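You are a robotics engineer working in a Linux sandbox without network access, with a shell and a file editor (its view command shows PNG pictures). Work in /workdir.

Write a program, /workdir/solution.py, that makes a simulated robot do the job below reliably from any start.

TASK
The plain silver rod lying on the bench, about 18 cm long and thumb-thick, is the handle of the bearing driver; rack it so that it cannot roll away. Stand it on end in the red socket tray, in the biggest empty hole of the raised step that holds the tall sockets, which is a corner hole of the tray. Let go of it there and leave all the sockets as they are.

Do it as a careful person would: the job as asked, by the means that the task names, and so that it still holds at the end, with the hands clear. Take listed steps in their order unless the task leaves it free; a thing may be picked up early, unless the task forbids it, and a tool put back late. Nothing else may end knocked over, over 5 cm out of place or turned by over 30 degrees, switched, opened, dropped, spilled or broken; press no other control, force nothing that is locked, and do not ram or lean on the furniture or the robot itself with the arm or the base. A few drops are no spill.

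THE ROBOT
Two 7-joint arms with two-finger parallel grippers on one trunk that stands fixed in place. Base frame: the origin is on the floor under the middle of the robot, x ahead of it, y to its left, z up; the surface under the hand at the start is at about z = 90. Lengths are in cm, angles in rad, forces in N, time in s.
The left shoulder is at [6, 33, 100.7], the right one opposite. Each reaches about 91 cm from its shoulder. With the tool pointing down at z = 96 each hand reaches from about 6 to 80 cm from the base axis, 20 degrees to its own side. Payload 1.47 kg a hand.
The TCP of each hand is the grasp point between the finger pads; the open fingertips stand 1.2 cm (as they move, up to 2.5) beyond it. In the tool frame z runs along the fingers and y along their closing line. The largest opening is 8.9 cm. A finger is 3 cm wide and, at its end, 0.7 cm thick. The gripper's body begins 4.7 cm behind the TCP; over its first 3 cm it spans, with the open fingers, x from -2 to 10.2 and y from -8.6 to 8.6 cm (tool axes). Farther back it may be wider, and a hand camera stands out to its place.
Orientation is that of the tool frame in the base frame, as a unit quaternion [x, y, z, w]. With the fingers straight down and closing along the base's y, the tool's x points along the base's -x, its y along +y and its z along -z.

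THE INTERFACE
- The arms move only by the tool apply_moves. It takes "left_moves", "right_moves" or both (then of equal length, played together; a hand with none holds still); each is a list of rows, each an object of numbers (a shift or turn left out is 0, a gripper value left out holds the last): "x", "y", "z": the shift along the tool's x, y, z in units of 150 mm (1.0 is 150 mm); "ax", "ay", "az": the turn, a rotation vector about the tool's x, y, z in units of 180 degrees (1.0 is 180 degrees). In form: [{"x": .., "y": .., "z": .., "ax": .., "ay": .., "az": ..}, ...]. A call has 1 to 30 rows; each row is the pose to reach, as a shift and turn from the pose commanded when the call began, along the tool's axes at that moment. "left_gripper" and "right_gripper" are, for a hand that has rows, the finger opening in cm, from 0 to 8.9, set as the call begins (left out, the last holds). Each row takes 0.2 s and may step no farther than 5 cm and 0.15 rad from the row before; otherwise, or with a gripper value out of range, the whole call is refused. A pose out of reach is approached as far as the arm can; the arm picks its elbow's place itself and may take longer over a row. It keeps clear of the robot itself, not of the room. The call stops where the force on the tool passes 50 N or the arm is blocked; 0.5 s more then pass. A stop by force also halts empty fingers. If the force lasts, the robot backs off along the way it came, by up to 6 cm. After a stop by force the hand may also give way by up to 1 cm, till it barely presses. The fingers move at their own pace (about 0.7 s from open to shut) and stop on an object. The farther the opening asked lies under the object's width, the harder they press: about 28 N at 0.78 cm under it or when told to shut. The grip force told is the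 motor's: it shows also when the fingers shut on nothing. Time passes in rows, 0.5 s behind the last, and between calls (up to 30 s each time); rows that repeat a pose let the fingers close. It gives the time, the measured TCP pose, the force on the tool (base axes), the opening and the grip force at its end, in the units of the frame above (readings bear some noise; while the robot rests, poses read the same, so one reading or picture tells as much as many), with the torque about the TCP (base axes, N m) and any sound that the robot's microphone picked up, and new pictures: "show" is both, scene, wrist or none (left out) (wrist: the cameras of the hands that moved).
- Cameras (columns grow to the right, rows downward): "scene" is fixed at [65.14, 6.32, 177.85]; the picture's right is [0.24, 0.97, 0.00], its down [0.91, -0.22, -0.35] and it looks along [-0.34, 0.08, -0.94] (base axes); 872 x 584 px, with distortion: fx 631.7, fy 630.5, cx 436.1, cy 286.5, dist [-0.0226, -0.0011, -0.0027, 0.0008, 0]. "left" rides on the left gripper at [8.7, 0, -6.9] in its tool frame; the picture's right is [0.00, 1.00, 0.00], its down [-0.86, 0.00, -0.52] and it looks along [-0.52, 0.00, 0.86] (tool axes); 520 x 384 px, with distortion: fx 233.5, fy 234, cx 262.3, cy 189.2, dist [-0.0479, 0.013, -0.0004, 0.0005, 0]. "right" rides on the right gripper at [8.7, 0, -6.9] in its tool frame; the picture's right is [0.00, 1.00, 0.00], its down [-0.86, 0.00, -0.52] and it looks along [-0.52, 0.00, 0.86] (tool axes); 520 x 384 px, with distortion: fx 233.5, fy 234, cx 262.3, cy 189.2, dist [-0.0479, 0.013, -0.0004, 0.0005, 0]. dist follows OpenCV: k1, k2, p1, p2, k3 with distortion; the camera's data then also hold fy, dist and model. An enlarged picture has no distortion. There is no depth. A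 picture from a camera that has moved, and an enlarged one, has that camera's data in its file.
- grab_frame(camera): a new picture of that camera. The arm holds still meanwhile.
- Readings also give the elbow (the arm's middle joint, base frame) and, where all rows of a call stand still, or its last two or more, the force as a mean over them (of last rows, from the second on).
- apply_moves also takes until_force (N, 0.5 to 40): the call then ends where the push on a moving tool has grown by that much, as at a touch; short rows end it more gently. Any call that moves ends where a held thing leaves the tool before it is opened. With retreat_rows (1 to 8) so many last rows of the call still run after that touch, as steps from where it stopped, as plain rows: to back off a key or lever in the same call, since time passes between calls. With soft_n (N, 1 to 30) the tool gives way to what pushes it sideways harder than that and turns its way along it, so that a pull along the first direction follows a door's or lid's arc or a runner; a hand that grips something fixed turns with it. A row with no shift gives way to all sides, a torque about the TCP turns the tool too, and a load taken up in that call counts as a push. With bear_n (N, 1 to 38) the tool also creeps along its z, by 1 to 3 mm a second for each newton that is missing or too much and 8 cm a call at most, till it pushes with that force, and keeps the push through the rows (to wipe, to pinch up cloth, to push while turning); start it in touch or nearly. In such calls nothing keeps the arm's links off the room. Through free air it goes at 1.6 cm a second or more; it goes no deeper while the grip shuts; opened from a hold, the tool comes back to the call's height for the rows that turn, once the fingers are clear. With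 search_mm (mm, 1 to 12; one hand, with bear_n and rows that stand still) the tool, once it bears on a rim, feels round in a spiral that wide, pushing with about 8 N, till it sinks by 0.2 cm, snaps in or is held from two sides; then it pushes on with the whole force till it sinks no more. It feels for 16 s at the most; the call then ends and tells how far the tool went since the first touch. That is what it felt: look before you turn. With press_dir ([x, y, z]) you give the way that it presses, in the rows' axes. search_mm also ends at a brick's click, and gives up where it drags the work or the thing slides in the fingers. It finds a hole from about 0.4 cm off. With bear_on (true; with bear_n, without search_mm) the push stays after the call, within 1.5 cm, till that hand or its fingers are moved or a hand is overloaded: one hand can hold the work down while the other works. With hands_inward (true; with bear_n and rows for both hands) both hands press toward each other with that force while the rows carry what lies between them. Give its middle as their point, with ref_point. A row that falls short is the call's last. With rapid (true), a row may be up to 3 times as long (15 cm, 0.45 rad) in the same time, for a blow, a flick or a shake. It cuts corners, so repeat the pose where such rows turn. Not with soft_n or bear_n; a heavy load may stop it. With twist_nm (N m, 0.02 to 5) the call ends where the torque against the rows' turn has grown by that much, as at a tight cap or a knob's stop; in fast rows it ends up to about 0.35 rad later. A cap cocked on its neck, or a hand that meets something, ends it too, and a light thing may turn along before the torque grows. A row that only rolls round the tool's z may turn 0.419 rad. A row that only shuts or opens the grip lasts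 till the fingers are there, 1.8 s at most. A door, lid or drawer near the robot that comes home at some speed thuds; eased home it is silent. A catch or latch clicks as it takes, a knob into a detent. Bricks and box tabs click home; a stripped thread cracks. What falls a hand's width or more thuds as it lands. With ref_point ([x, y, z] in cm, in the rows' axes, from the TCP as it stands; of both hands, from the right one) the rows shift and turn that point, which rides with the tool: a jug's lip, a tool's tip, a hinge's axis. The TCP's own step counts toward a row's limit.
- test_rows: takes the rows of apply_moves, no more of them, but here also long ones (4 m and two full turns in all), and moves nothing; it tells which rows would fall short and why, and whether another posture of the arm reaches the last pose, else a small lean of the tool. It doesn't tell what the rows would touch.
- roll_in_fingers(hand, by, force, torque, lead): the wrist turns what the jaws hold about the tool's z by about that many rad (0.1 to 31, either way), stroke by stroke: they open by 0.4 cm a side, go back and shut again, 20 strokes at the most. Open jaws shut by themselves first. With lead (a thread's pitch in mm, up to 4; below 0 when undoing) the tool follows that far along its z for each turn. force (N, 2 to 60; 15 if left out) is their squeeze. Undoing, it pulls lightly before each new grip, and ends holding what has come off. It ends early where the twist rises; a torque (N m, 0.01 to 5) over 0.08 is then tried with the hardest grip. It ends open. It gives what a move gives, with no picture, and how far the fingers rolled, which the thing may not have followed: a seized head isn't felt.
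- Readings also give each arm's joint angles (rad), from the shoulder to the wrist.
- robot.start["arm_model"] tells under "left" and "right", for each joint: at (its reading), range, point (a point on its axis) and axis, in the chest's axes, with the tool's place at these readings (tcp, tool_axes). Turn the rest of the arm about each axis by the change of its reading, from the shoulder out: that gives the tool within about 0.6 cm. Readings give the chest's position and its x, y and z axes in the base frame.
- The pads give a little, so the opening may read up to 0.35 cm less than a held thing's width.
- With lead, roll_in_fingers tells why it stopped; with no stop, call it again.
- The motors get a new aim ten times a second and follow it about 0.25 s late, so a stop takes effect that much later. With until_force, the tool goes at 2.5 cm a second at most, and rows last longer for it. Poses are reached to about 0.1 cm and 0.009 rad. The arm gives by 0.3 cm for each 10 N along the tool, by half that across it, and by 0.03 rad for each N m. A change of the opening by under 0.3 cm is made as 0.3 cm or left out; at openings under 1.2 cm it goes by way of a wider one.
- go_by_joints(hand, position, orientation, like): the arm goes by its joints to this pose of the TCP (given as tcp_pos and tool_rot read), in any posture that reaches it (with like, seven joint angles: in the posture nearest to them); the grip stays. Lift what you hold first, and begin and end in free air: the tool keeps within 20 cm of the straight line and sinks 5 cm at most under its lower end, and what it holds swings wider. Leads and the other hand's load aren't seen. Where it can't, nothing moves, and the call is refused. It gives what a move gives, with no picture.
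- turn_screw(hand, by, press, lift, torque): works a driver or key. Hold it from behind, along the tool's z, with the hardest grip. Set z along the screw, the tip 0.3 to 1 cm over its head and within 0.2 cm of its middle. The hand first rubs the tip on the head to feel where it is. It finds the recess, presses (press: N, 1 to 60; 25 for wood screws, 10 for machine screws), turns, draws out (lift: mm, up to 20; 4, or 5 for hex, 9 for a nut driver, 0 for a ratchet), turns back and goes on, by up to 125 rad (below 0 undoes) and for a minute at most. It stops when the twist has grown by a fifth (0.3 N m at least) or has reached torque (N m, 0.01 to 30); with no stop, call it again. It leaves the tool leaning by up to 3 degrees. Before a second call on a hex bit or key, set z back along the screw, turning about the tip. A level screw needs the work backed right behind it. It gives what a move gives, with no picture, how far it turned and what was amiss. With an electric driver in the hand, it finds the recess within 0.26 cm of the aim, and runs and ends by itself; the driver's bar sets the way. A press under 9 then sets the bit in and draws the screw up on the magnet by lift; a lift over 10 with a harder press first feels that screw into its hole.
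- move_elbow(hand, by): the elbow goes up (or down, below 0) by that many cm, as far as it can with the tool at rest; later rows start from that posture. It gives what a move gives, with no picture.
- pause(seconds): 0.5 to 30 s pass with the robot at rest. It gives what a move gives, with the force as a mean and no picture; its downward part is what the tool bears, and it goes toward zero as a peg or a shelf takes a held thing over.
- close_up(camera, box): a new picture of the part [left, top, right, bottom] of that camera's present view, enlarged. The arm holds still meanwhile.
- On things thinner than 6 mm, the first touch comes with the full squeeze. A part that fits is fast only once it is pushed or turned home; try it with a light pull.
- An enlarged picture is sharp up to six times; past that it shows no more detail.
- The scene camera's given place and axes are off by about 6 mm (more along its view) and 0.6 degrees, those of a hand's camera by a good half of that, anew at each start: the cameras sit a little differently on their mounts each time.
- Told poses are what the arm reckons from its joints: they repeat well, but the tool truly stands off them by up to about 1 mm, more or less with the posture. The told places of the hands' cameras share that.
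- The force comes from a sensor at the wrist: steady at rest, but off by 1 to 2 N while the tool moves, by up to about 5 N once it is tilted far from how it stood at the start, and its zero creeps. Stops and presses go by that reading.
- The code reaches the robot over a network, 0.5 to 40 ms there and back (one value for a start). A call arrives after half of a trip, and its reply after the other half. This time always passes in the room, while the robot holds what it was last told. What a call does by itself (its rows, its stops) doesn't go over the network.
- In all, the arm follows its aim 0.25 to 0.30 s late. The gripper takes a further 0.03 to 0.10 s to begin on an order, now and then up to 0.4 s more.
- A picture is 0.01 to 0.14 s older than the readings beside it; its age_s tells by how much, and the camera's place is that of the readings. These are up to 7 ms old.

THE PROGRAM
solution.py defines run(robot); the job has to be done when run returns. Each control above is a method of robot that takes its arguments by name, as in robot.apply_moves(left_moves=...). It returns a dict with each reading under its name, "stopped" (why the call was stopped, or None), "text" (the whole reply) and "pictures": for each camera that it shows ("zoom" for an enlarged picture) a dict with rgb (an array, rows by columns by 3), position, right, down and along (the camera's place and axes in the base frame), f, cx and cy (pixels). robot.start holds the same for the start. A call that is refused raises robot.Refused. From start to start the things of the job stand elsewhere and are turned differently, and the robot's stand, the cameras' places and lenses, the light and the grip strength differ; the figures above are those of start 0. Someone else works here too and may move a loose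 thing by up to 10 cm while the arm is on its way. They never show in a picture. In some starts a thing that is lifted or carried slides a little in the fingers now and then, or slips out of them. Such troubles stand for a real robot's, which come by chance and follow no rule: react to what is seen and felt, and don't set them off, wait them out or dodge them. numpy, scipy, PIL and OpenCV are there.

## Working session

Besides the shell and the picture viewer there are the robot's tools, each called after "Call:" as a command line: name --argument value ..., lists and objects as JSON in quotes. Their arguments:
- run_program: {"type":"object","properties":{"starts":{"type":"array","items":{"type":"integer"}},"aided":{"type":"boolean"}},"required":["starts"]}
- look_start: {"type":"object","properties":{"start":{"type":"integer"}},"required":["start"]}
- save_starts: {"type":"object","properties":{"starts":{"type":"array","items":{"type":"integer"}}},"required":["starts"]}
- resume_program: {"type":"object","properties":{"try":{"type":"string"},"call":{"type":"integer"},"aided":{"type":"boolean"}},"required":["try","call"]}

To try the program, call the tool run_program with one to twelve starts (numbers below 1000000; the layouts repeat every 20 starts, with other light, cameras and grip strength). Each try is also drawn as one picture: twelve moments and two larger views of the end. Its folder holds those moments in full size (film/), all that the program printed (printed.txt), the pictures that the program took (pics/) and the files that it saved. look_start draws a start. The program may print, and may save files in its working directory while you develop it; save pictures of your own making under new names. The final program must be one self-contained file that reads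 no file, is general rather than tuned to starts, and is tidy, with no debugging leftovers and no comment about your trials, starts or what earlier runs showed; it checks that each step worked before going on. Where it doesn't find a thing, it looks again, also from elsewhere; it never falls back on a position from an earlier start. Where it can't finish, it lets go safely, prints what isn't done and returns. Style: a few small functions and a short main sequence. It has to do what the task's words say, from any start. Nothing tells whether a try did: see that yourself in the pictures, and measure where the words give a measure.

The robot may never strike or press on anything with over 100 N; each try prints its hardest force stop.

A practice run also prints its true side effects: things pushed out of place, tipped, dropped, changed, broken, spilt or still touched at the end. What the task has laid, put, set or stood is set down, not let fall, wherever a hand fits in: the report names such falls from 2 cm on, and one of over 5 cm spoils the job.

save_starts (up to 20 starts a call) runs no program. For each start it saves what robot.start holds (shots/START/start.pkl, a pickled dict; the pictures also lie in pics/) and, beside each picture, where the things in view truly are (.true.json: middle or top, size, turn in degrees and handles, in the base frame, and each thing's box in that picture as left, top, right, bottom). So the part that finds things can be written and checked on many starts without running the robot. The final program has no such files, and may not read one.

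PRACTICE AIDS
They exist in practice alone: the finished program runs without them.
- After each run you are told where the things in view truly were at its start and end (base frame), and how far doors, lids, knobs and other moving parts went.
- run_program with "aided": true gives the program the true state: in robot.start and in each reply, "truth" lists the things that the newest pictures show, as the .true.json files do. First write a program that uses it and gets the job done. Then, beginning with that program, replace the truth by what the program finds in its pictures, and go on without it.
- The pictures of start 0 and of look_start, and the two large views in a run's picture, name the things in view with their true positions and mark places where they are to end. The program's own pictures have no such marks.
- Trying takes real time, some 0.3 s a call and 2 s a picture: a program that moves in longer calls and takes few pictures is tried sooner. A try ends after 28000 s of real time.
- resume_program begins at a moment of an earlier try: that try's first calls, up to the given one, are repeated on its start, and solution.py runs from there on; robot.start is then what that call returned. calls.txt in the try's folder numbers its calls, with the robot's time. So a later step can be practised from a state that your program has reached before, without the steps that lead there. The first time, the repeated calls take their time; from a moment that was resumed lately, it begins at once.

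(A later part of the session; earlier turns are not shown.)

View /workdir/w/lp.png

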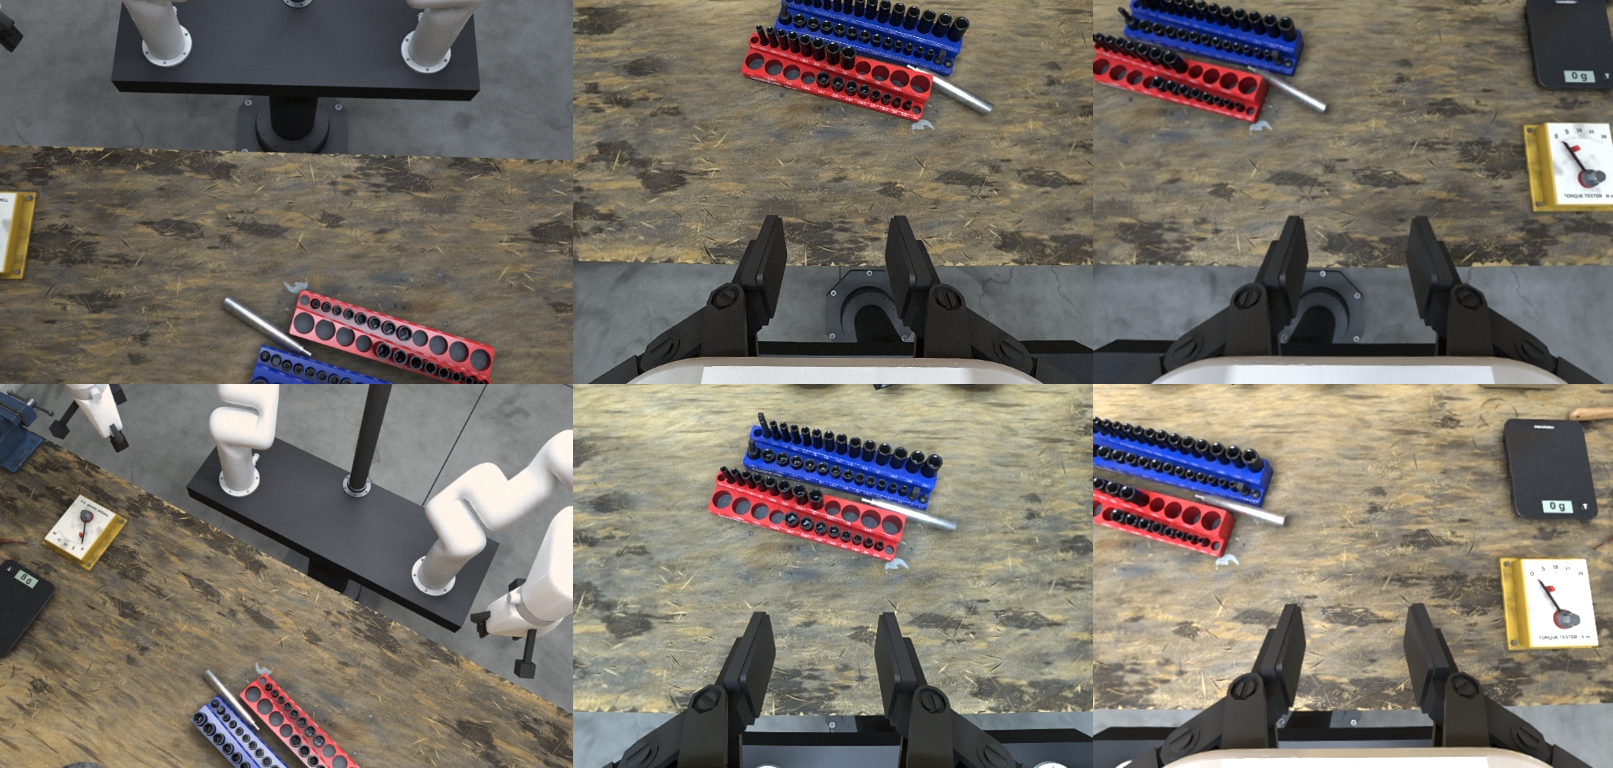

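```bash
cd /workdir && cat -n w/main.py
```

```text
     1	"""Stands the silver driver handle on end in the big corner hole of the red socket tray.
     2	
     3	Lengths are in cm, and a pose is a 4x4 matrix in the base frame.
     4	Rod frame: origin in its middle, x toward the thin spigot. The flat end is its foot.
     5	Tray frame: origin in the mouth of the goal hole, x along the raised step, y toward the low step.
     6	Hand frame: origin at the TCP, x toward the camera's side, z back along the fingers.
     7	A stance is a hand's [x, y, z, yaw, pitch]; at pitch 0 the fingers point straight down.
     8	"""
     9	from contextlib import suppress
    10	from itertools import product
    11	
    12	import cv2
    13	import numpy as np
    14	from scipy.spatial.transform import Rotation
    15	
    16	BENCH = 90.0
    17	OPEN = 5.5
    18	ATTEMPTS = 20
    19	UPRIGHT = np.pi / 2
    20	UP = np.array([0.0, 0, 1])
    21	RAISE = np.array([0.0, 0, 1, 0, 0])
    22	HAND_TO_TOOL = np.diag([1.0, -1, -1, 1])
    23	CELL = 0.3  # pixel size of the plan views in which things are searched
    24	
    25	ROD_PROFILE = np.array([[-9.2, 1.19], [5.5, 1.19], [7.34, 0.845], [7.34, 0.47], [9.2, 0.47]])  # x, radius
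    26	TRAY_HEIGHT = 3.8
    27	HOLE_DEPTH = 3.5
    28	TRAY_HOLES = np.array([  # the empty ones: x, y, z, radius
    29	    [0, 0, 0, 1.82], [3.82, 0, 0, 1.76], [7.48, -0.05, 0, 1.64], [10.8, -0.2, 0, 1.42],
    30	    [-0.99, 3.87, -2.15, 0.88], [20.75, 3.46, -2.2, 1.48], [24.2, 3.27, -2.2, 1.7],
    31	    [27.98, 3.19, -2.2, 1.79], [31.99, 2.94, -2.2, 1.87]])
    32	TRAY_EDGES = np.array([
    33	    [[-1.5, -2.42, 0], [11, -2.42, 0]], [[-2.06, -2, 0], [-2.06, 2, 0]],
    34	    [[-2.08, 2.8, -2.25], [-2.08, 5.2, -2.25]], [[-1.5, 5.8, -3.35], [33, 5.8, -3.35]],
    35	    [[34.1, 1, -2.3], [34.1, 5, -2.3]]])
    36	
    37	
    38	class Setback(Exception):
    39	    """A step did not work, so the job has to be begun again."""
    40	
    41	
    42	# ---------------------------------------------------------------- geometry
    43	
    44	def pose(position=(0, 0, 0), yaw=0.0, pitch=0.0):
    45	    out = np.eye(4)
    46	    out[:3, :3] = Rotation.from_euler("ZY", [yaw, -pitch]).as_matrix()
    47	    out[:3, 3] = position
    48	    return out
    49	
    50	
    51	def heading(yaw):
    52	    return np.array([np.cos(yaw), np.sin(yaw), 0.0])
    53	
    54	
    55	def unwrap(angle, near):
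    56	    return near + (angle - near + np.pi) % (2 * np.pi) - np.pi
    57	
    58	
    59	def foot(rod):
    60	    return rod[:3, 3] + ROD_PROFILE[0, 0] * rod[:3, 0]
    61	
    62	
    63	def both_ways(rod):
    64	    return rod, rod @ pose(yaw=np.pi)
    65	
    66	
    67	def lying(thing, height=ROD_PROFILE[0, 1]):
    68	    """The pose made level, at that height over the bench."""
    69	    return pose([*thing[:2, 3], BENCH + height], np.arctan2(thing[1, 0], thing[0, 0]))
    70	
    71	
    72	def stance_for(held, place, yaw, rise):
    73	    """The stance that has the foot of a rod (held: its pose in the hand) at place, its axis rising by rise."""
    74	    pitch = rise - np.arctan2(held[2, 0], held[0, 0])
    75	    return np.r_[place - foot(pose(yaw=yaw, pitch=pitch) @ held), yaw, pitch]
    76	
    77	
    78	# ---------------------------------------------------------------- seeing
    79	
    80	def blur(image, sigma):
    81	    return cv2.GaussianBlur(image, (0, 0), sigma)
    82	
    83	
    84	class View:
    85	    """An undistorted picture with its projection, its colour maps and its edges, coarse to fine."""
    86	
    87	    def __init__(self, reply):
    88	        [picture] = reply["pictures"].values()
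    89	        fx, fy, distortion = picture["f"], picture.get("fy", picture["f"]), picture.get("dist", [0] * 5)
    90	        lens = np.array([[fx, 0, picture["cx"]], [0, fy, picture["cy"]], [0, 0, 1]])
    91	        self.size = picture["rgb"].shape[1::-1]
    92	        maps = cv2.initUndistortRectifyMap(lens, np.array(distortion, float), None, lens, self.size, cv2.CV_32FC1)
    93	        self.rgb = cv2.remap(picture["rgb"], *maps, cv2.INTER_LINEAR, borderMode=cv2.BORDER_REPLICATE).astype(np.float32)
    94	        self.eye = np.array(picture["position"], float)
    95	        axes = np.array([picture["right"], picture["down"], picture["along"]])
    96	        self.projection = lens @ np.c_[axes, -axes @ self.eye]
    97	        r, g, b = cv2.split(blur(self.rgb, 1.0))
    98	        self.red = np.clip((r - np.maximum(g, 0.8 * b) - np.maximum(g - b, 0)) / (r + 20) * 6 - 0.6, 0, 1)
    99	        self.blue = np.clip((b - np.maximum(r, g)) / (b + 20) * 6 - 0.6, 0, 1)
   100	        self.edges = [self.edge_field(sigma) for sigma in (3.0, 1.6, 0.9)]
   101	
   102	    def edge_field(self, sigma):
   103	        """Edge directions as double-angle vectors, weighted by how far they stand out from their surroundings."""
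   104	        smooth = blur(np.log(self.rgb + 25), min(sigma, 1.2))
   105	        gx, gy = cv2.Sobel(smooth, -1, 1, 0, scale=1 / 8), cv2.Sobel(smooth, -1, 0, 1, scale=1 / 8)
   106	        xx, yy, xy = (gx * gx).sum(2), (gy * gy).sum(2), (gx * gy).sum(2)
   107	        size = np.sqrt(xx + yy) + 1e-9
   108	        field = 2 * np.dstack([yy - xx, -2 * xy]) / (size * (size + 2 * blur(size, 3.0) + 0.01))[..., None]
   109	        return blur(field, sigma) * sigma ** 0.5 if sigma > 1 else field
   110	
   111	    def pixels(self, poses, points):
   112	        p = (self.projection @ poses).astype(np.float32) @ np.c_[points, np.ones(len(points))].T.astype(np.float32)
   113	        return (p[:, :2] / np.maximum(p[:, 2:], 0.01)).transpose(1, 0, 2)
   114	
   115	    def support(self, field, poses, strokes):
   116	        """For each pose, how well the strokes of an outline lie along edges."""
   117	        start, end = self.pixels(poses, strokes[:, 0]), self.pixels(poses, strokes[:, 1])
   118	        du, dv = end - start
   119	        seen = cv2.remap(field, *(start + end) / 2, cv2.INTER_LINEAR)
   120	        return ((seen[..., 0] * (du * du - dv * dv) + seen[..., 1] * 2 * du * dv) / (du * du + dv * dv + 1e-6)).mean(1)
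   121	
   122	
   123	def strokes_of(lines):
   124	    return np.concatenate([np.stack([line[:-1], line[1:]], 1) for line in lines])
   125	
   126	
   127	def rod_outline(eye):
   128	    """The rod's flanks and rims as seen from eye, a point in its frame."""
   129	    distance, facing = np.hypot(eye[1], eye[2]), np.arctan2(eye[2], eye[1])
   130	
   131	    def surface(x, radius, angle):
   132	        return np.stack(np.broadcast_arrays(x, radius * np.cos(facing + angle), radius * np.sin(facing + angle)), -1)
   133	
   134	    lines = []
   135	    for (x0, r0), (x1, r1), count in zip(ROD_PROFILE[[0, 1, 3]], ROD_PROFILE[[1, 2, 4]], (17, 5, 6)):
   136	        grazing = np.arccos(np.clip((r0 + (r1 - r0) / (x1 - x0) * (eye[0] - x0)) / distance, -0.9, 0.9))
   137	        lines += [surface(np.linspace(x0, x1, count), np.linspace(r0, r1, count), side * grazing) for side in (1, -1)]
   138	    base, shoulder, tip = ROD_PROFILE[[0, 2, 4]]
   139	    lines += [surface(*rim, np.linspace(-1.3, 1.3, count)) for rim, count in ((base, 11), (shoulder, 9), (tip, 7))]
   140	    if eye[0] > shoulder[0] + 0.5:
   141	        lines += [surface(*shoulder, side * np.linspace(1.7, 2.45, 4)) for side in (1, -1)]
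   142	    if eye[0] > tip[0] + 0.5:
   143	        lines.append(surface(*tip, np.pi + np.linspace(-1.3, 1.3, 7)))
   144	    return strokes_of(lines)
   145	
   146	
   147	def tray_outline():
   148	    ring = np.array([heading(angle) for angle in np.linspace(0, 2 * np.pi, 17)])
   149	    return strokes_of([hole[:3] + hole[3] * ring for hole in TRAY_HOLES] + [np.linspace(*edge, 9) for edge in TRAY_EDGES])
   150	
   151	
   152	def fit(view, strokes, fields, guess, spread, count):
   153	    """(score, pose) of an outline's best match within spread of guess: shifts along x, y, z, turns about y, z."""
   154	    rng, spread = np.random.default_rng(0), np.array(spread)
   155	    trials = np.r_[np.zeros((1, 5)), rng.uniform(-1, 1, (count, 5)) * spread]
   156	    jitter = np.minimum(spread / 2, [0.3, 0.2, 0.25, 0.03, 0.02])
   157	    for level in (0, 0, 0, 0, 1, 1, 1, 2, 2, 2, 2):
   158	        moves = np.tile(np.eye(4), (len(trials), 1, 1))
   159	        moves[:, :3, 3] = trials[:, :3]
   160	        moves[:, :3, :3] = Rotation.from_rotvec(np.insert(trials[:, 3:], 0, 0, axis=1)).as_matrix()
   161	        scores = view.support(fields[level], guess @ moves, strokes)
   162	        best = trials[np.argsort(-scores)[:24]]
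   163	        a, b, c = best[rng.integers(0, len(best), (3, 300))]
   164	        shake = rng.normal(size=(300, 5)) * jitter * rng.random((300, 1)) + (b - c) * rng.choice([0, 0.4], (300, 1))
   165	        trials, jitter = np.r_[best, np.clip(a + shake, -spread, spread)], jitter * 0.8
   166	    return scores.max(), guess @ moves[scores.argmax()]
   167	
   168	
   169	def fit_rod(view, guess, spread, count=3000):
   170	    return fit(view, rod_outline(np.linalg.solve(guess, np.r_[view.eye, 1])), view.edges, guess, spread, count)
   171	
   172	
   173	def fit_tray(view, guess, spread, count=8000):
   174	    near_red = cv2.dilate(view.red, np.ones((7, 7)))[..., None]
   175	    return fit(view, tray_outline(), [field * near_red for field in view.edges], guess, spread, count)
   176	
   177	
   178	def best_of(fits):
   179	    return max(fits, key=lambda found: found[0], default=(0, None))
   180	
   181	
   182	def search(view, image, rate, height, angles, reach=70):
   183	    """The best few (rating, pose) that rate gives to plan views of the bench, turned by each of the angles."""
   184	    cells = np.array([[CELL, 0, -reach], [0, CELL, -reach], [0, 0, 0], [0, 0, 1]])
   185	    size, found, distinct = int(2 * reach / CELL), [], []
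   186	    for angle in np.radians(angles):
   187	        grid = pose([55, 0, BENCH + height], angle) @ cells
   188	        plan = cv2.warpPerspective(image, view.projection @ grid, (size, size), flags=cv2.INTER_LINEAR | cv2.WARP_INVERSE_MAP)
   189	        rating = rate(plan)
   190	        for _ in range(3):
   191	            _, top, _, cell = cv2.minMaxLoc(rating)
   192	            found.append((top, pose((grid @ [*cell, 1])[:3], angle)))
   193	            cv2.circle(rating, cell, int(6 / CELL), -9, -1)
   194	    for top, at in sorted(found, key=lambda entry: -entry[0]):
   195	        if len(distinct) < 3 and all(np.linalg.norm((at - other)[:3, 3]) > 7 for _, other in distinct):
   196	            distinct.append((top, at))
   197	    return distinct
   198	
   199	
   200	def rate_streak(plan):
   201	    """High on a bright, unpainted streak as long and wide as the rod."""
   202	    light, paint = cv2.split(plan)
   203	    patch = cv2.blur(light, (7, 3))
   204	    ridge = np.clip(patch - np.maximum(np.roll(patch, 7, 0), np.roll(patch, -7, 0)), -0.3, 0.5)
   205	    ridge[cv2.erode(light, np.ones((15, 3))) == 0] = 0
   206	    beyond = np.maximum(cv2.blur(ridge, (11, 1)), 0)
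   207	    return cv2.blur(ridge, (57, 1)) - 0.3 * (np.roll(beyond, 40, 1) + np.roll(beyond, -40, 1)) - cv2.blur(paint, (57, 11))
   208	
   209	
   210	def rate_red_box(plan):
   211	    """High where red fills the tray's footprint and stays out of a margin round it."""
   212	    def red_within(margin):
   213	        size, anchor = (np.array([36, 8.2]) + 2 * margin) / CELL, (np.array([2, 2.4]) + margin) / CELL
   214	        return cv2.boxFilter(plan, -1, size.astype(int), anchor=anchor.astype(int), normalize=False,
   215	                             borderType=cv2.BORDER_CONSTANT)
   216	    return 2.5 * red_within(0) - 1.5 * red_within(2)
   217	
   218	
   219	def find_tray(robot, camera):
   220	    view = View(robot.grab_frame(camera=camera))
   221	    spots = search(view, view.red - 0.1, rate_red_box, TRAY_HEIGHT - 1.3, range(0, 360, 4))
   222	    score, tray = best_of(fit_tray(view, lying(spot, TRAY_HEIGHT), [3, 2.5, 2, 0.01, 0.09], 16000) for _, spot in spots)
   223	    return lying(tray, TRAY_HEIGHT) if score > 0.25 else None
   224	
   225	
   226	def find_rod(robot, camera):
   227	    view, fits = View(robot.grab_frame(camera=camera)), []
   228	    maps = np.dstack([np.log(blur(view.rgb, 0.8).min(2) + 20), view.red + view.blue])
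   229	    for streak, spot in search(view, maps, rate_streak, 1.5, range(0, 180, 3)):
   230	        if streak > 0.3:
   231	            corners = view.pixels(spot[None], [[x, y, 0] for x in (-12, 12) for y in (-6, 6)])[:, 0]
   232	            box = np.clip([corners.min(1), corners.max(1)], 0, view.size).astype(int).ravel().tolist()
   233	            close_up = View(robot.close_up(camera=camera, box=box))
   234	            score, rod = best_of(fit_rod(close_up, lying(way), [2, 1, 2, 0, 0.07], 8000) for way in both_ways(spot))
   235	            fits.append((score + streak, lying(rod)))
   236	    score, rod = best_of(fits)
   237	    return rod if score > 0.79 else None
   238	
   239	
   240	# ---------------------------------------------------------------- moving
   241	
   242	class Arm:
   243	    def __init__(self, robot, side, readings):
   244	        self.robot, self.side, self.readings = robot, side, readings
   245	        self.sign = 1 if side == "left" else -1
   246	        self.shoulder = np.array([6.0, 33.0 * self.sign, 100.7])
   247	        self.seat = None  # the rod's pose in the hand as it was taken
   248	        self.held = None  # and as it was last seen
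   249	
   250	    def read(self, name):
   251	        return np.array(self.readings[f"{self.side}_{name}"])
   252	
   253	    def bearing(self, point):
   254	        return np.arctan2(point[1] - self.shoulder[1], point[0] - self.shoulder[0])
   255	
   256	    def hand(self):
   257	        tool = pose(self.read("tcp_pos"))
   258	        tool[:3, :3] = Rotation.from_quat(self.read("tool_rot")).as_matrix()
   259	        return tool @ HAND_TO_TOOL
   260	
   261	    def rod(self):
   262	        return self.hand() @ self.held
   263	
   264	    def stance(self):
   265	        """The present stance, its yaw counted the way the last joint is wound."""
   266	        hand = self.hand()
   267	        wound = self.bearing(hand[:3, 3]) + self.sign * self.read("joint angles")[6]
   268	        return np.r_[hand[:3, 3], unwrap(np.arctan2(-hand[0, 1], hand[1, 1]), wound), np.arctan2(hand[2, 0], hand[2, 2])]
   269	
   270	    def path(self, stances, step, turn):
   271	        path = [self.stance()]
   272	        for stance in stances:
   273	            change = stance - path[-1]
   274	            count = int(max(np.linalg.norm(change[:3]) / step, np.linalg.norm(change[3:]) / turn)) + 1
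   275	            path += list(np.linspace(path[-1], stance, count + 1)[1:])
   276	        return path[1:]
   277	
   278	    def moves(self, path):
   279	        back, turn, rows = np.linalg.inv(self.hand() @ HAND_TO_TOOL), np.zeros(3), []
   280	        for stance in path:
   281	            move = back @ pose(stance[:3], *stance[3:]) @ HAND_TO_TOOL
   282	            short = Rotation.from_matrix(move[:3, :3]).as_rotvec()
   283	            long = short * (1 - 2 * np.pi / (np.linalg.norm(short) + 1e-9))
   284	            turn = short if np.linalg.norm(short - turn) <= np.linalg.norm(long - turn) else long
   285	            rows.append(dict(zip(("x", "y", "z", "ax", "ay", "az"), np.r_[move[:3, 3] / 15, turn / np.pi].tolist())))
   286	        return {f"{self.side}_moves": rows}
   287	
   288	    def reaches(self, *stances):
   289	        return "fall short" not in self.robot.test_rows(**self.moves(self.path(stances, 20, 0.6)))["text"]
   290	
   291	    def go(self, *stances, step=4.0, touch=None):
   292	        """Moves through the stances. With touch (N) it stops at a contact and tells so; other stops are setbacks."""
   293	        path, guard = self.path(stances, step, 0.125), {"until_force": touch} if touch else {}
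   294	        for first in range(0, len(path), 24):
   295	            part = path[first:first + 24]
   296	            self.readings.update(self.robot.apply_moves(**self.moves(part), **guard))
   297	            if self.readings["stopped"] and touch:
   298	                return True
   299	            if self.readings["stopped"] or np.abs(self.hand() - pose(part[-1][:3], *part[-1][3:])).max() > 0.9:
   300	                raise Setback(self.readings["stopped"] or "the hand fell short of its aim")
   301	        return False
   302	
   303	    def grip(self, width):
   304	        self.readings.update(self.robot.apply_moves(**{f"{self.side}_moves": [{"x": 0}], f"{self.side}_gripper": width}))
   305	
   306	    def holds(self):
   307	        """Whether the fingers are shut on something, once they have come to rest."""
   308	        for _ in range(4):
   309	            self.readings.update(self.robot.pause(seconds=0.5))
   310	            if self.read("gripper_force") > 10:
   311	                break
   312	        return 0.6 < self.read("gripper_width") < 2.9
   313	
   314	    def look(self):
   315	        return View(self.robot.grab_frame(camera=self.side))
   316	
   317	    def drawn_back(self, stance, height):
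   318	        """The stance raised by height, and drawn toward the shoulder so that it stays in reach."""
   319	        return stance + np.r_[height * (UP - 0.5 * heading(self.bearing(stance))), 0, 0]
   320	
   321	    def park(self):
   322	        place, here = np.array([32.0, 45.0 * self.sign, 120.0]), self.stance()
   323	        if np.linalg.norm(here[:3] - place) > 2:
   324	            self.grip(OPEN)
   325	            self.go(self.drawn_back(here, np.clip(BENCH + 22 - here[2], 0, 12)), np.r_[place, self.bearing(place), 0])
   326	
   327	
   328	# ---------------------------------------------------------------- the job
   329	
   330	def locate(robot, arms, find, name):
   331	    """Looks for a thing with the scene camera and, failing that, with each hand's camera from above."""
   332	    found = find(robot, "scene")
   333	    for arm in arms:
   334	        if found is None:
   335	            arm.go(np.array([45, 18 * arm.sign, 122, 0, 0.7]))
   336	            found = find(robot, arm.side)
   337	            arm.park()
   338	    if found is None:
   339	        raise Setback(f"the {name} is not to be seen")
   340	    return found
   341	
   342	
   343	def free_spot(tray):
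   344	    """A place over the open bench, off the tray's near corner."""
   345	    return (tray @ [-14, 14, 0, 1])[:3]
   346	
   347	
   348	def lookout(arm, tray):
   349	    """Where the upright rod's foot waits, clear of the tray, so that the camera sees the hole past the fingers."""
   350	    yaw = arm.bearing(tray[:3, 3])
   351	    aside = heading(yaw + np.pi / 2)
   352	    return tray[:3, 3] + UP - 10 * heading(yaw) - 9.5 * np.sign(aside @ tray[:3, 0]) * aside
   353	
   354	
   355	def tipping(arm, held, tray):
   356	    """Stances that tip the rod upright, its foot low over the free bench off the tray's end."""
   357	    yaw = arm.bearing(tray[:3, 3])
   358	    places = np.linspace(free_spot(tray) - 10 * heading(yaw), lookout(arm, tray) - 8 * tray[:3, 0], 5)
   359	    return [stance_for(held, place, yaw, rise) for place, rise in zip(places, np.radians([15, 34, 53, 72, 90]))]
   360	
   361	
   362	def fetching(grip, goal):
   363	    """Stances that lift the rod and bring it to goal; it is swung round only there, where there is room."""
   364	    return grip + 4 * RAISE, np.r_[goal[:3], np.clip(grip[3], goal[3] - 2.6, goal[3] + 2.6), goal[4]], goal
   365	
   366	
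   367	def gripping(arm, rod, near=None):
   368	    """The stance that has the lying rod in the hand's seat, wound as little as may be from the yaw near."""
   369	    yaw = unwrap(np.arctan2(rod[1, 0], rod[0, 0]), arm.bearing(rod[:3, 3]) if near is None else near)
   370	    return stance_for(arm.seat, foot(lying(rod)), yaw, 0)
   371	
   372	
   373	def overlooking(arm, grip):
   374	    """Stances that bring the hand down to where its camera has the whole rod in view."""
   375	    over = grip + [0, 0, 8, 0, 0.3]
   376	    return arm.drawn_back(over, 8), over
   377	
   378	
   379	def choose_arm(arms, rod, tray, along, leans):
   380	    """The arm that reaches a grip that far along the rod, with the first of the leans (degrees) that will do."""
   381	    nearest_first = sorted(arms, key=lambda arm: np.linalg.norm(arm.shoulder - rod[:3, 3]))
   382	    for spare, lean, arm in product((2, 0), np.radians(leans), nearest_first):
   383	        arm.seat = np.linalg.inv(pose([along, 0, 1.75], pitch=-lean))
   384	        grip = gripping(arm, rod)
   385	        beyond = grip + np.r_[4 * UP + spare * heading(arm.bearing(grip)), 0, 0]
   386	        if arm.reaches(*overlooking(arm, grip), beyond, grip, *fetching(grip, tipping(arm, arm.seat, tray)[0])):
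   387	            return arm
   388	    raise Setback("the rod is out of reach")
   389	
   390	
   391	def close_in(arm, rod):
   392	    """Brings the open fingers just over the rod; gives the grip's stance if the rod is there, spigot ahead."""
   393	    grip = gripping(arm, rod)
   394	    arm.go(*overlooking(arm, grip))
   395	    _, rod = fit_rod(arm.look(), rod, [3, 3, 0.7, 0, 0.12], 12000)
   396	    arm.go(gripping(arm, rod, grip[3]) + 3.5 * RAISE)
   397	    view = arm.look()
   398	    (score, rod), (reverse, _) = (fit_rod(view, lying(way), [1.5, 1, 0.9, 0.02, 0.06], 6000) for way in both_ways(rod))
   399	    return gripping(arm, rod, grip[3]) if score > max(0.44, reverse) else None
   400	
   401	
   402	def follow_rod(arm, play):
   403	    """Looks where the rod sits in the hand: within play of where it was, unless it clearly has slid."""
   404	    if not arm.holds():
   405	        raise Setback("the rod is not in the hand")
   406	    view, seat = arm.look(), arm.hand() @ arm.seat
   407	    score, rod = fit_rod(view, arm.rod(), play * np.array([1, 0.3, 0.8, 0.08, 0.012]))
   408	    other, moved = best_of(fit_rod(view, seat @ pose([-slide, 0, 0]), [1.2, 0.15, 0.8 + 0.3 * abs(slide), 0.35, 0.006])
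   409	                           for slide in range(-2, 9, 2))
   410	    arm.held = np.linalg.solve(arm.hand(), moved if other > score + 0.08 else rod)
   411	    return view
   412	
   413	
   414	def check_seat(arm):
   415	    if np.linalg.norm(foot(arm.held) - foot(arm.seat)) > 2:
   416	        raise Setback("the rod sits badly in the fingers")
   417	
   418	
   419	def take(arm, grip):
   420	    arm.go(grip, step=0.5, touch=6)
   421	    if arm.stance()[2] > grip[2] + 0.6:
   422	        raise Setback("something is under the fingers")
   423	    arm.grip(0)
   424	
   425	
   426	def pick(arms, rod, tray):
   427	    """Takes the rod by its middle and gives the arm that holds it. The hand leans toward the spigot, on its
   428	    camera's side, so that it stays off the bench once the rod is tipped upright."""
   429	    for guess in both_ways(rod):
   430	        arm = choose_arm(arms, guess, tray, 1, (15, 7, -5, -20))
   431	        grip = close_in(arm, guess)
   432	        if grip is not None:
   433	            break
   434	        arm.park()
   435	    else:
   436	        raise Setback("the rod is no longer where it was seen")
   437	    take(arm, grip)
   438	    _, rod = fit_rod(arm.look(), arm.hand() @ arm.seat, [1.3, 0.9, 0.9, 0.05, 0.012], 8000)
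   439	    arm.seat = arm.held = np.linalg.solve(arm.hand(), rod)
   440	    follow_rod(arm, 0.5)
   441	    check_seat(arm)
   442	    return arm
   443	
   444	
   445	def pull_clear(arms, rod, tray):
   446	    """Takes a rod that is hemmed in by its end nearer the free spot, and draws it out lengthwise."""
   447	    outward = free_spot(tray) - rod[:3, 3]
   448	
   449	    def end_first(rod):
   450	        return min(both_ways(lying(rod)), key=lambda way: way[:3, 0] @ outward)
   451	
   452	    arm = choose_arm(arms, end_first(rod), tray, -6, (-5, -20))
   453	    grip = gripping(arm, end_first(rod))
   454	    arm.go(*overlooking(arm, grip))
   455	    view = arm.look()
   456	    score, rod = best_of(fit_rod(view, lying(way, 3), [3, 3, 2.5, 0.35, 0.12], 16000) for way in both_ways(rod))
   457	    if score < 0.35:
   458	        raise Setback("the rod is not made out from close by")
   459	    grip = gripping(arm, end_first(rod), grip[3])
   460	    arm.go(grip + 5 * RAISE)
   461	    take(arm, grip)
   462	    if arm.holds():
   463	        pull = np.r_[max(outward @ heading(grip[3]), -12) * heading(grip[3]), 0, 0]
   464	        arm.go(grip + RAISE, grip + RAISE + pull, grip + pull, step=0.5, touch=10)
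   465	
   466	
   467	def upright_at(arm, place, tray):
   468	    """The stance that holds the rod upright with its foot at place."""
   469	    stance = stance_for(arm.held, place, arm.bearing(tray[:3, 3]), UPRIGHT)
   470	    if not np.radians(50) < stance[4] < np.radians(88):
   471	        raise Setback("the rod cannot be stood up from this grip")
   472	    return stance
   473	
   474	
   475	def bring_upright(arm, tray):
   476	    way = tipping(arm, arm.held, tray)
   477	    arm.go(*fetching(arm.stance(), way[0]), step=2)
   478	    arm.go(*way[1:], upright_at(arm, lookout(arm, tray), tray), step=2)
   479	
   480	
   481	def lift_foot(arm, tray):
   482	    """The stance straight above the present one in which the foot clears the tray's raised step."""
   483	    return arm.stance() + max(tray[2, 3] + 1 - foot(arm.rod())[2], 0) * RAISE
   484	
   485	
   486	def lower_into_hole(arm, tray):
   487	    """Feels the way over the hole, corrects by sight and lowers the rod; tells whether it stands on the hole's floor."""
   488	    arm.go(upright_at(arm, tray[:3, 3] + UP, tray), step=0.95, touch=4)
   489	    _, tray = fit_tray(follow_rod(arm, 0.15), tray, [0.5, 0.5, 0.4, 0.01, 0.015], 2000)
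   490	    if foot(arm.rod())[2] < tray[2, 3] + 0.2:
   491	        return False
   492	    above = upright_at(arm, tray[:3, 3] + UP, tray)
   493	    touched = arm.go(above, above - 6.5 * RAISE, step=0.5, touch=5)
   494	    follow_rod(arm, 0.15)
   495	    rod = np.linalg.solve(tray, arm.rod())
   496	    x, y, z = foot(rod)
   497	    return touched and np.hypot(x, y) < 1.2 and abs(z + HOLE_DEPTH) < 0.9 and rod[2, 0] > np.cos(0.1)
   498	
   499	
   500	def insert(arm, tray):
   501	    """Measures rod and hole in one picture, so that the camera's own error drops out, and puts the rod in."""
   502	    for _ in range(6):
   503	        view = follow_rod(arm, 0.5)
   504	        check_seat(arm)
   505	        score, tray = best_of([fit_tray(view, tray, [3.2, 3.2, 0.8, 0.02, 0.06]),
   506	                               fit_tray(view, tray, [11, 11, 0.8, 0.02, 0.5], 20000)])
   507	        if score < 0.25:
   508	            raise Setback("the hand's camera does not show the tray")
   509	        if np.linalg.norm(foot(arm.rod()) - lookout(arm, tray)) < 2 and lower_into_hole(arm, tray):
   510	            return
   511	        arm.go(lift_foot(arm, tray), upright_at(arm, lookout(arm, tray), tray), step=2)
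   512	    raise Setback("the rod does not go into the hole")
   513	
   514	
   515	def lay_down(arm, tray):
   516	    """Lays the rod on the free spot beside the tray, if the hand still has it."""
   517	    with suppress(Setback):
   518	        follow_rod(arm, 0.5)
   519	        way = tipping(arm, arm.held, tray)
   520	        level = stance_for(arm.held, foot(pose(way[0][:3], *way[0][3:]) @ arm.held), way[0][3], 0.06)
   521	        arm.go(lift_foot(arm, tray), *[stance for stance in way[::-1] if stance[4] < arm.stance()[4] + 0.3], level, step=2)
   522	    if arm.holds():
   523	        arm.go(arm.stance() - 12 * RAISE, step=1, touch=6)
   524	
   525	
   526	def release(arm):
   527	    """Opens the hand, draws it back and checks that the rod stays standing."""
   528	    rod, here = arm.rod(), arm.stance()
   529	    arm.grip(OPEN)
   530	    arm.go(here + np.r_[4 * UP - 9 * heading(here[3]), 0, 0], step=2)
   531	    if fit_rod(arm.look(), rod, [0.6, 0.8, 0.8, 0.1, 0.08], 6000)[0] < 0.36:
   532	        raise Setback("the rod is not seen standing in the hole")
   533	
   534	
   535	def rack_rod(robot, arms):
   536	    tray = locate(robot, arms, find_tray, "red tray")
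   537	    rod = locate(robot, arms, find_rod, "rod")
   538	    try:
   539	        arm = pick(arms, rod, tray)
   540	    except Setback:
   541	        clear_hands(robot, arms)
   542	        if np.linalg.norm(locate(robot, arms, find_rod, "rod")[:2, 3] - rod[:2, 3]) < 2.5:
   543	            pull_clear(arms, rod, tray)
   544	        raise
   545	    try:
   546	        bring_upright(arm, tray)
   547	        insert(arm, tray)
   548	    except (Setback, robot.Refused):
   549	        lay_down(arm, tray)
   550	        raise
   551	    release(arm)
   552	
   553	
   554	def clear_hands(robot, arms):
   555	    for arm in sorted(arms, key=lambda arm: arm.stance()[2]):
   556	        with suppress(Setback, robot.Refused):
   557	            arm.park()
   558	
   559	
   560	def run(robot):
   561	    readings = dict(robot.start)
   562	    arms = [Arm(robot, side, readings) for side in ("left", "right")]
   563	    clear_hands(robot, arms)
   564	    for _ in range(ATTEMPTS):
   565	        try:
   566	            rack_rod(robot, arms)
   567	            print("Done: the rod stands in the corner hole of the red tray.")
   568	            return
   569	        except (Setback, robot.Refused) as reason:
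   570	            print(f"Setback: {reason}.")
   571	        finally:
   572	            clear_hands(robot, arms)
   573	    print("Not done: the rod has not been stood in the red tray.")
```

```bash
cd /workdir && ls w runs | tail -150 && cat w/devtail.py w/topple.py w/t9.py
```

```text
runs:
002_start0
003_start0
003_start1
003_start2
003_start4
004_start11
004_start13
004_start16
004_start2
004_start3
004_start5
004_start7
004_start9
005_start13
005_start16
006_start13
006_start16
006_start2
006_start9
007_start8
009_start10
009_start15
009_start18
009_start19
009_start31
009_start38
009_start4
009_start6
010_start19
010_start4
010_start5
011_start19
012_start0
012_start13
012_start15
012_start16
012_start2
012_start3
012_start7
012_start9
013_start1
013_start10
013_start11
013_start12
013_start14
013_start17
013_start18
013_start6
013_start8
014_start1
014_start6
015_start1
016_start1
016_start10
016_start12
017_start12
018_start1
018_start12
018_start6
018_start8
019_start1
020_start1
021_start100
021_start101
021_start102
021_start103
021_start104
021_start105
021_start106
021_start107
021_start108
021_start109
022_start105
023_start106
023_start108

w:
a.png
arm.py
brief.sh
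cal.py
cal2.py
collect1.py
devtail.py
drops.py
faults.py
geo.py
lastpics.py
lp.png
m0.png
m1.png
m2.png
m3.png
main.py
main_v1.py
mont.py
offby.py
ov.png
ov.py
plan.png
plan.py
seated.py
summ.py
t1.py
t10.py
t2.py
t3.py
t4.py
t5.py
t6.py
t7.py
t8.py
t9.py
topple.py
tr.py
traycal.pkl
vis.py
vis2.py


# ======== development wrapper
import pickle, sys, time
_LOG = open("log.txt", "w"); _DATA = []; _S = {"t": 0, "rod": None, "hole": None}
def _log(*a): print("%6.1f" % _S["t"], *a, file=_LOG, flush=True)
def _thing(r, name):
    for t in r.get("truth") or []:
        if name in t["name"]: return t
class _Proxy:
    def __init__(s, robot): s.r = robot; s.start = robot.start; s.Refused = robot.Refused; s.n = 0
    def __getattr__(s, name):
        def call(**kw):
            r = getattr(s.r, name)(**kw); s.n += 1; _S["t"] = r.get("t", _S["t"]); _S["n"] = s.n
            _S["rod"] = _thing(r, "handle") or _S["rod"]; _S["hole"] = _thing(r, "hole") or _S["hole"]
            side = "left" if "left_moves" in kw else "right"
            if name == "apply_moves":
                _log("#%d" % s.n, side, len(kw[side + "_moves"]), {k: v for k, v in kw.items() if "moves" not in k}, r[side + "_tcp_pos"], "F", r[side + "_contact_force"], "w", r[side + "_gripper_width"], r[side + "_gripper_force"], (r["stopped"] or "")[:70], _S["rod"] and _S["rod"]["centre"] or "", "SOUND " + r["text"][-150:] if "thud" in r["text"] else "")
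            elif name == "test_rows": _log("#%d" % s.n, "test", side, r["text"][:150])
            elif name in ("grab_frame", "close_up"):
                _log("#%d" % s.n, name, kw, _S["rod"] and (_S["rod"]["centre"], _S["rod"]["yaw"], _S["rod"]["tilt"]) or "")
                _DATA.append(dict(n=s.n, call=name, cam=kw["camera"], pictures=r["pictures"], rod=_thing(r, "handle"), hole=_thing(r, "hole"), fits=[], where=[sys._getframe(k).f_code.co_name for k in (1, 2, 3)]))
            return r
        return call
_fit = fit
def fit(view, strokes, fields, guess, spread, count):
    score, P = _fit(view, strokes, fields, guess, spread, count)
    kind = sys._getframe(1).f_code.co_name
    _DATA[-1]["fits"].append((kind, guess, np.array(spread), count, score, P))
    if not (kind == "fit_rod" and spread[0] == 1.2):
        _log("      ", kind, "%.2f" % score, np.round(P[:3, 3], 2), "yaw %.1f rise %.1f" % (np.degrees(np.arctan2(P[1, 0], P[0, 0])), np.degrees(np.arcsin(P[2, 0]))), "moved", np.round(np.linalg.solve(guess, P)[:3, 3], 2))
    return score, P
_follow = follow_rod
def follow_rod(arm, play):
    v = _follow(arm, play)
    _log("       follow", " ".join("%.2f" % f[4] for f in _DATA[-1]["fits"][-6:]), "held", np.round(arm.held[:3, 3], 2), "%.1f" % np.degrees(np.arcsin(arm.held[2, 0])), "foot", np.round(foot(arm.rod()), 2), "rise %.1f" % np.degrees(np.arcsin(min(arm.rod()[2, 0], 1))))
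    _DATA[-1].update(hand=arm.hand(), held=arm.held, seat=arm.seat)
    return v
_search = search
def search(*a, **k):
    out = _search(*a, **k); _log("       search", [(round(t, 2), np.round(p[:2, 3]).tolist()) for t, p in out]); return out
_print = print
def print(*a, **k):
    _print(*a, **k)
    if "file" not in k: _log("PRINT", *a)
_run = run
def run(robot):
    try: _run(_Proxy(robot))
    finally: pickle.dump(_DATA, open("data.pkl", "wb"))


# ======== forced topples (development only)
_insert = insert
def insert(arm, tray):
    if not TOPPLES: return _insert(arm, tray)
    x, y, deg = TOPPLES.pop(0); _log("FAULT topple", x, y, deg)
    place = np.r_[(tray @ [x, y, 0, 1])[:2], BENCH + 0.7]; yaw = np.arctan2(tray[1, 0], tray[0, 0]) + np.radians(deg)
    arm.go(stance_for(arm.held, place + 4 * UP, yaw, UPRIGHT), stance_for(arm.held, place, yaw, np.radians(76)), step=2)
    arm.grip(8); arm.go(arm.stance() + np.r_[6 * UP - 6 * heading(yaw), 0, 0]); arm.grip(OPEN)
    raise Setback("forced topple")
import sys,json,pickle,glob,time; sys.path.insert(0,'w')
from main import *
import main
def truth(i):
    T={}
    for c in ['scene','left','right']:
        for t in json.load(open(f'shots/{i}/pics/000_{c}.true.json'))['things']: T[t['name']]=t
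    return T['driver handle'],T['red tray back row 1 hole']
def both(v,rod,hole):
    maps = np.dstack([np.log(blur(v.rgb, 0.8).min(2) + 20), v.red + v.blue])
    S=search(v,maps,rate_streak,1.5,range(0,180,3))
    out=' '.join('%.2f%s'%(t,'*' if rod and np.linalg.norm(p[:2,3]-rod['centre'][:2])<3.5 else ' ') for t,p in S)
    spots = search(v, v.red - 0.1, rate_red_box, TRAY_HEIGHT - 1.3, range(0, 360, 4))
    F=[fit_tray(v, pose(1.3 * UP) @ spot, [3, 2.5, 0.3, 0, 0.09]) for _, spot in spots]
    return out+' T '+' '.join('%.2f(%.1f)'%(s,np.linalg.norm(P[:2,3]-hole['top'][:2])) for s,P in F)
if __name__=='__main__':
  for i in range(40):
    s=pickle.load(open(f'shots/{i}/start.pkl','rb')); rod,hole=truth(i)
    print(i,both(View({'pictures':{'s':s['pictures']['scene']}}),rod,hole),end='\n' if i%2 else ' | ')
  for f in sorted(glob.glob('runs/009_*/data.pkl')):
    for d in pickle.load(open(f,'rb')):
        if d['tag']=='survey': print(f[9:16],d['arm'],both(View({'pictures':{'s':d['pic']}}),d['rod'],d['hole']))
```

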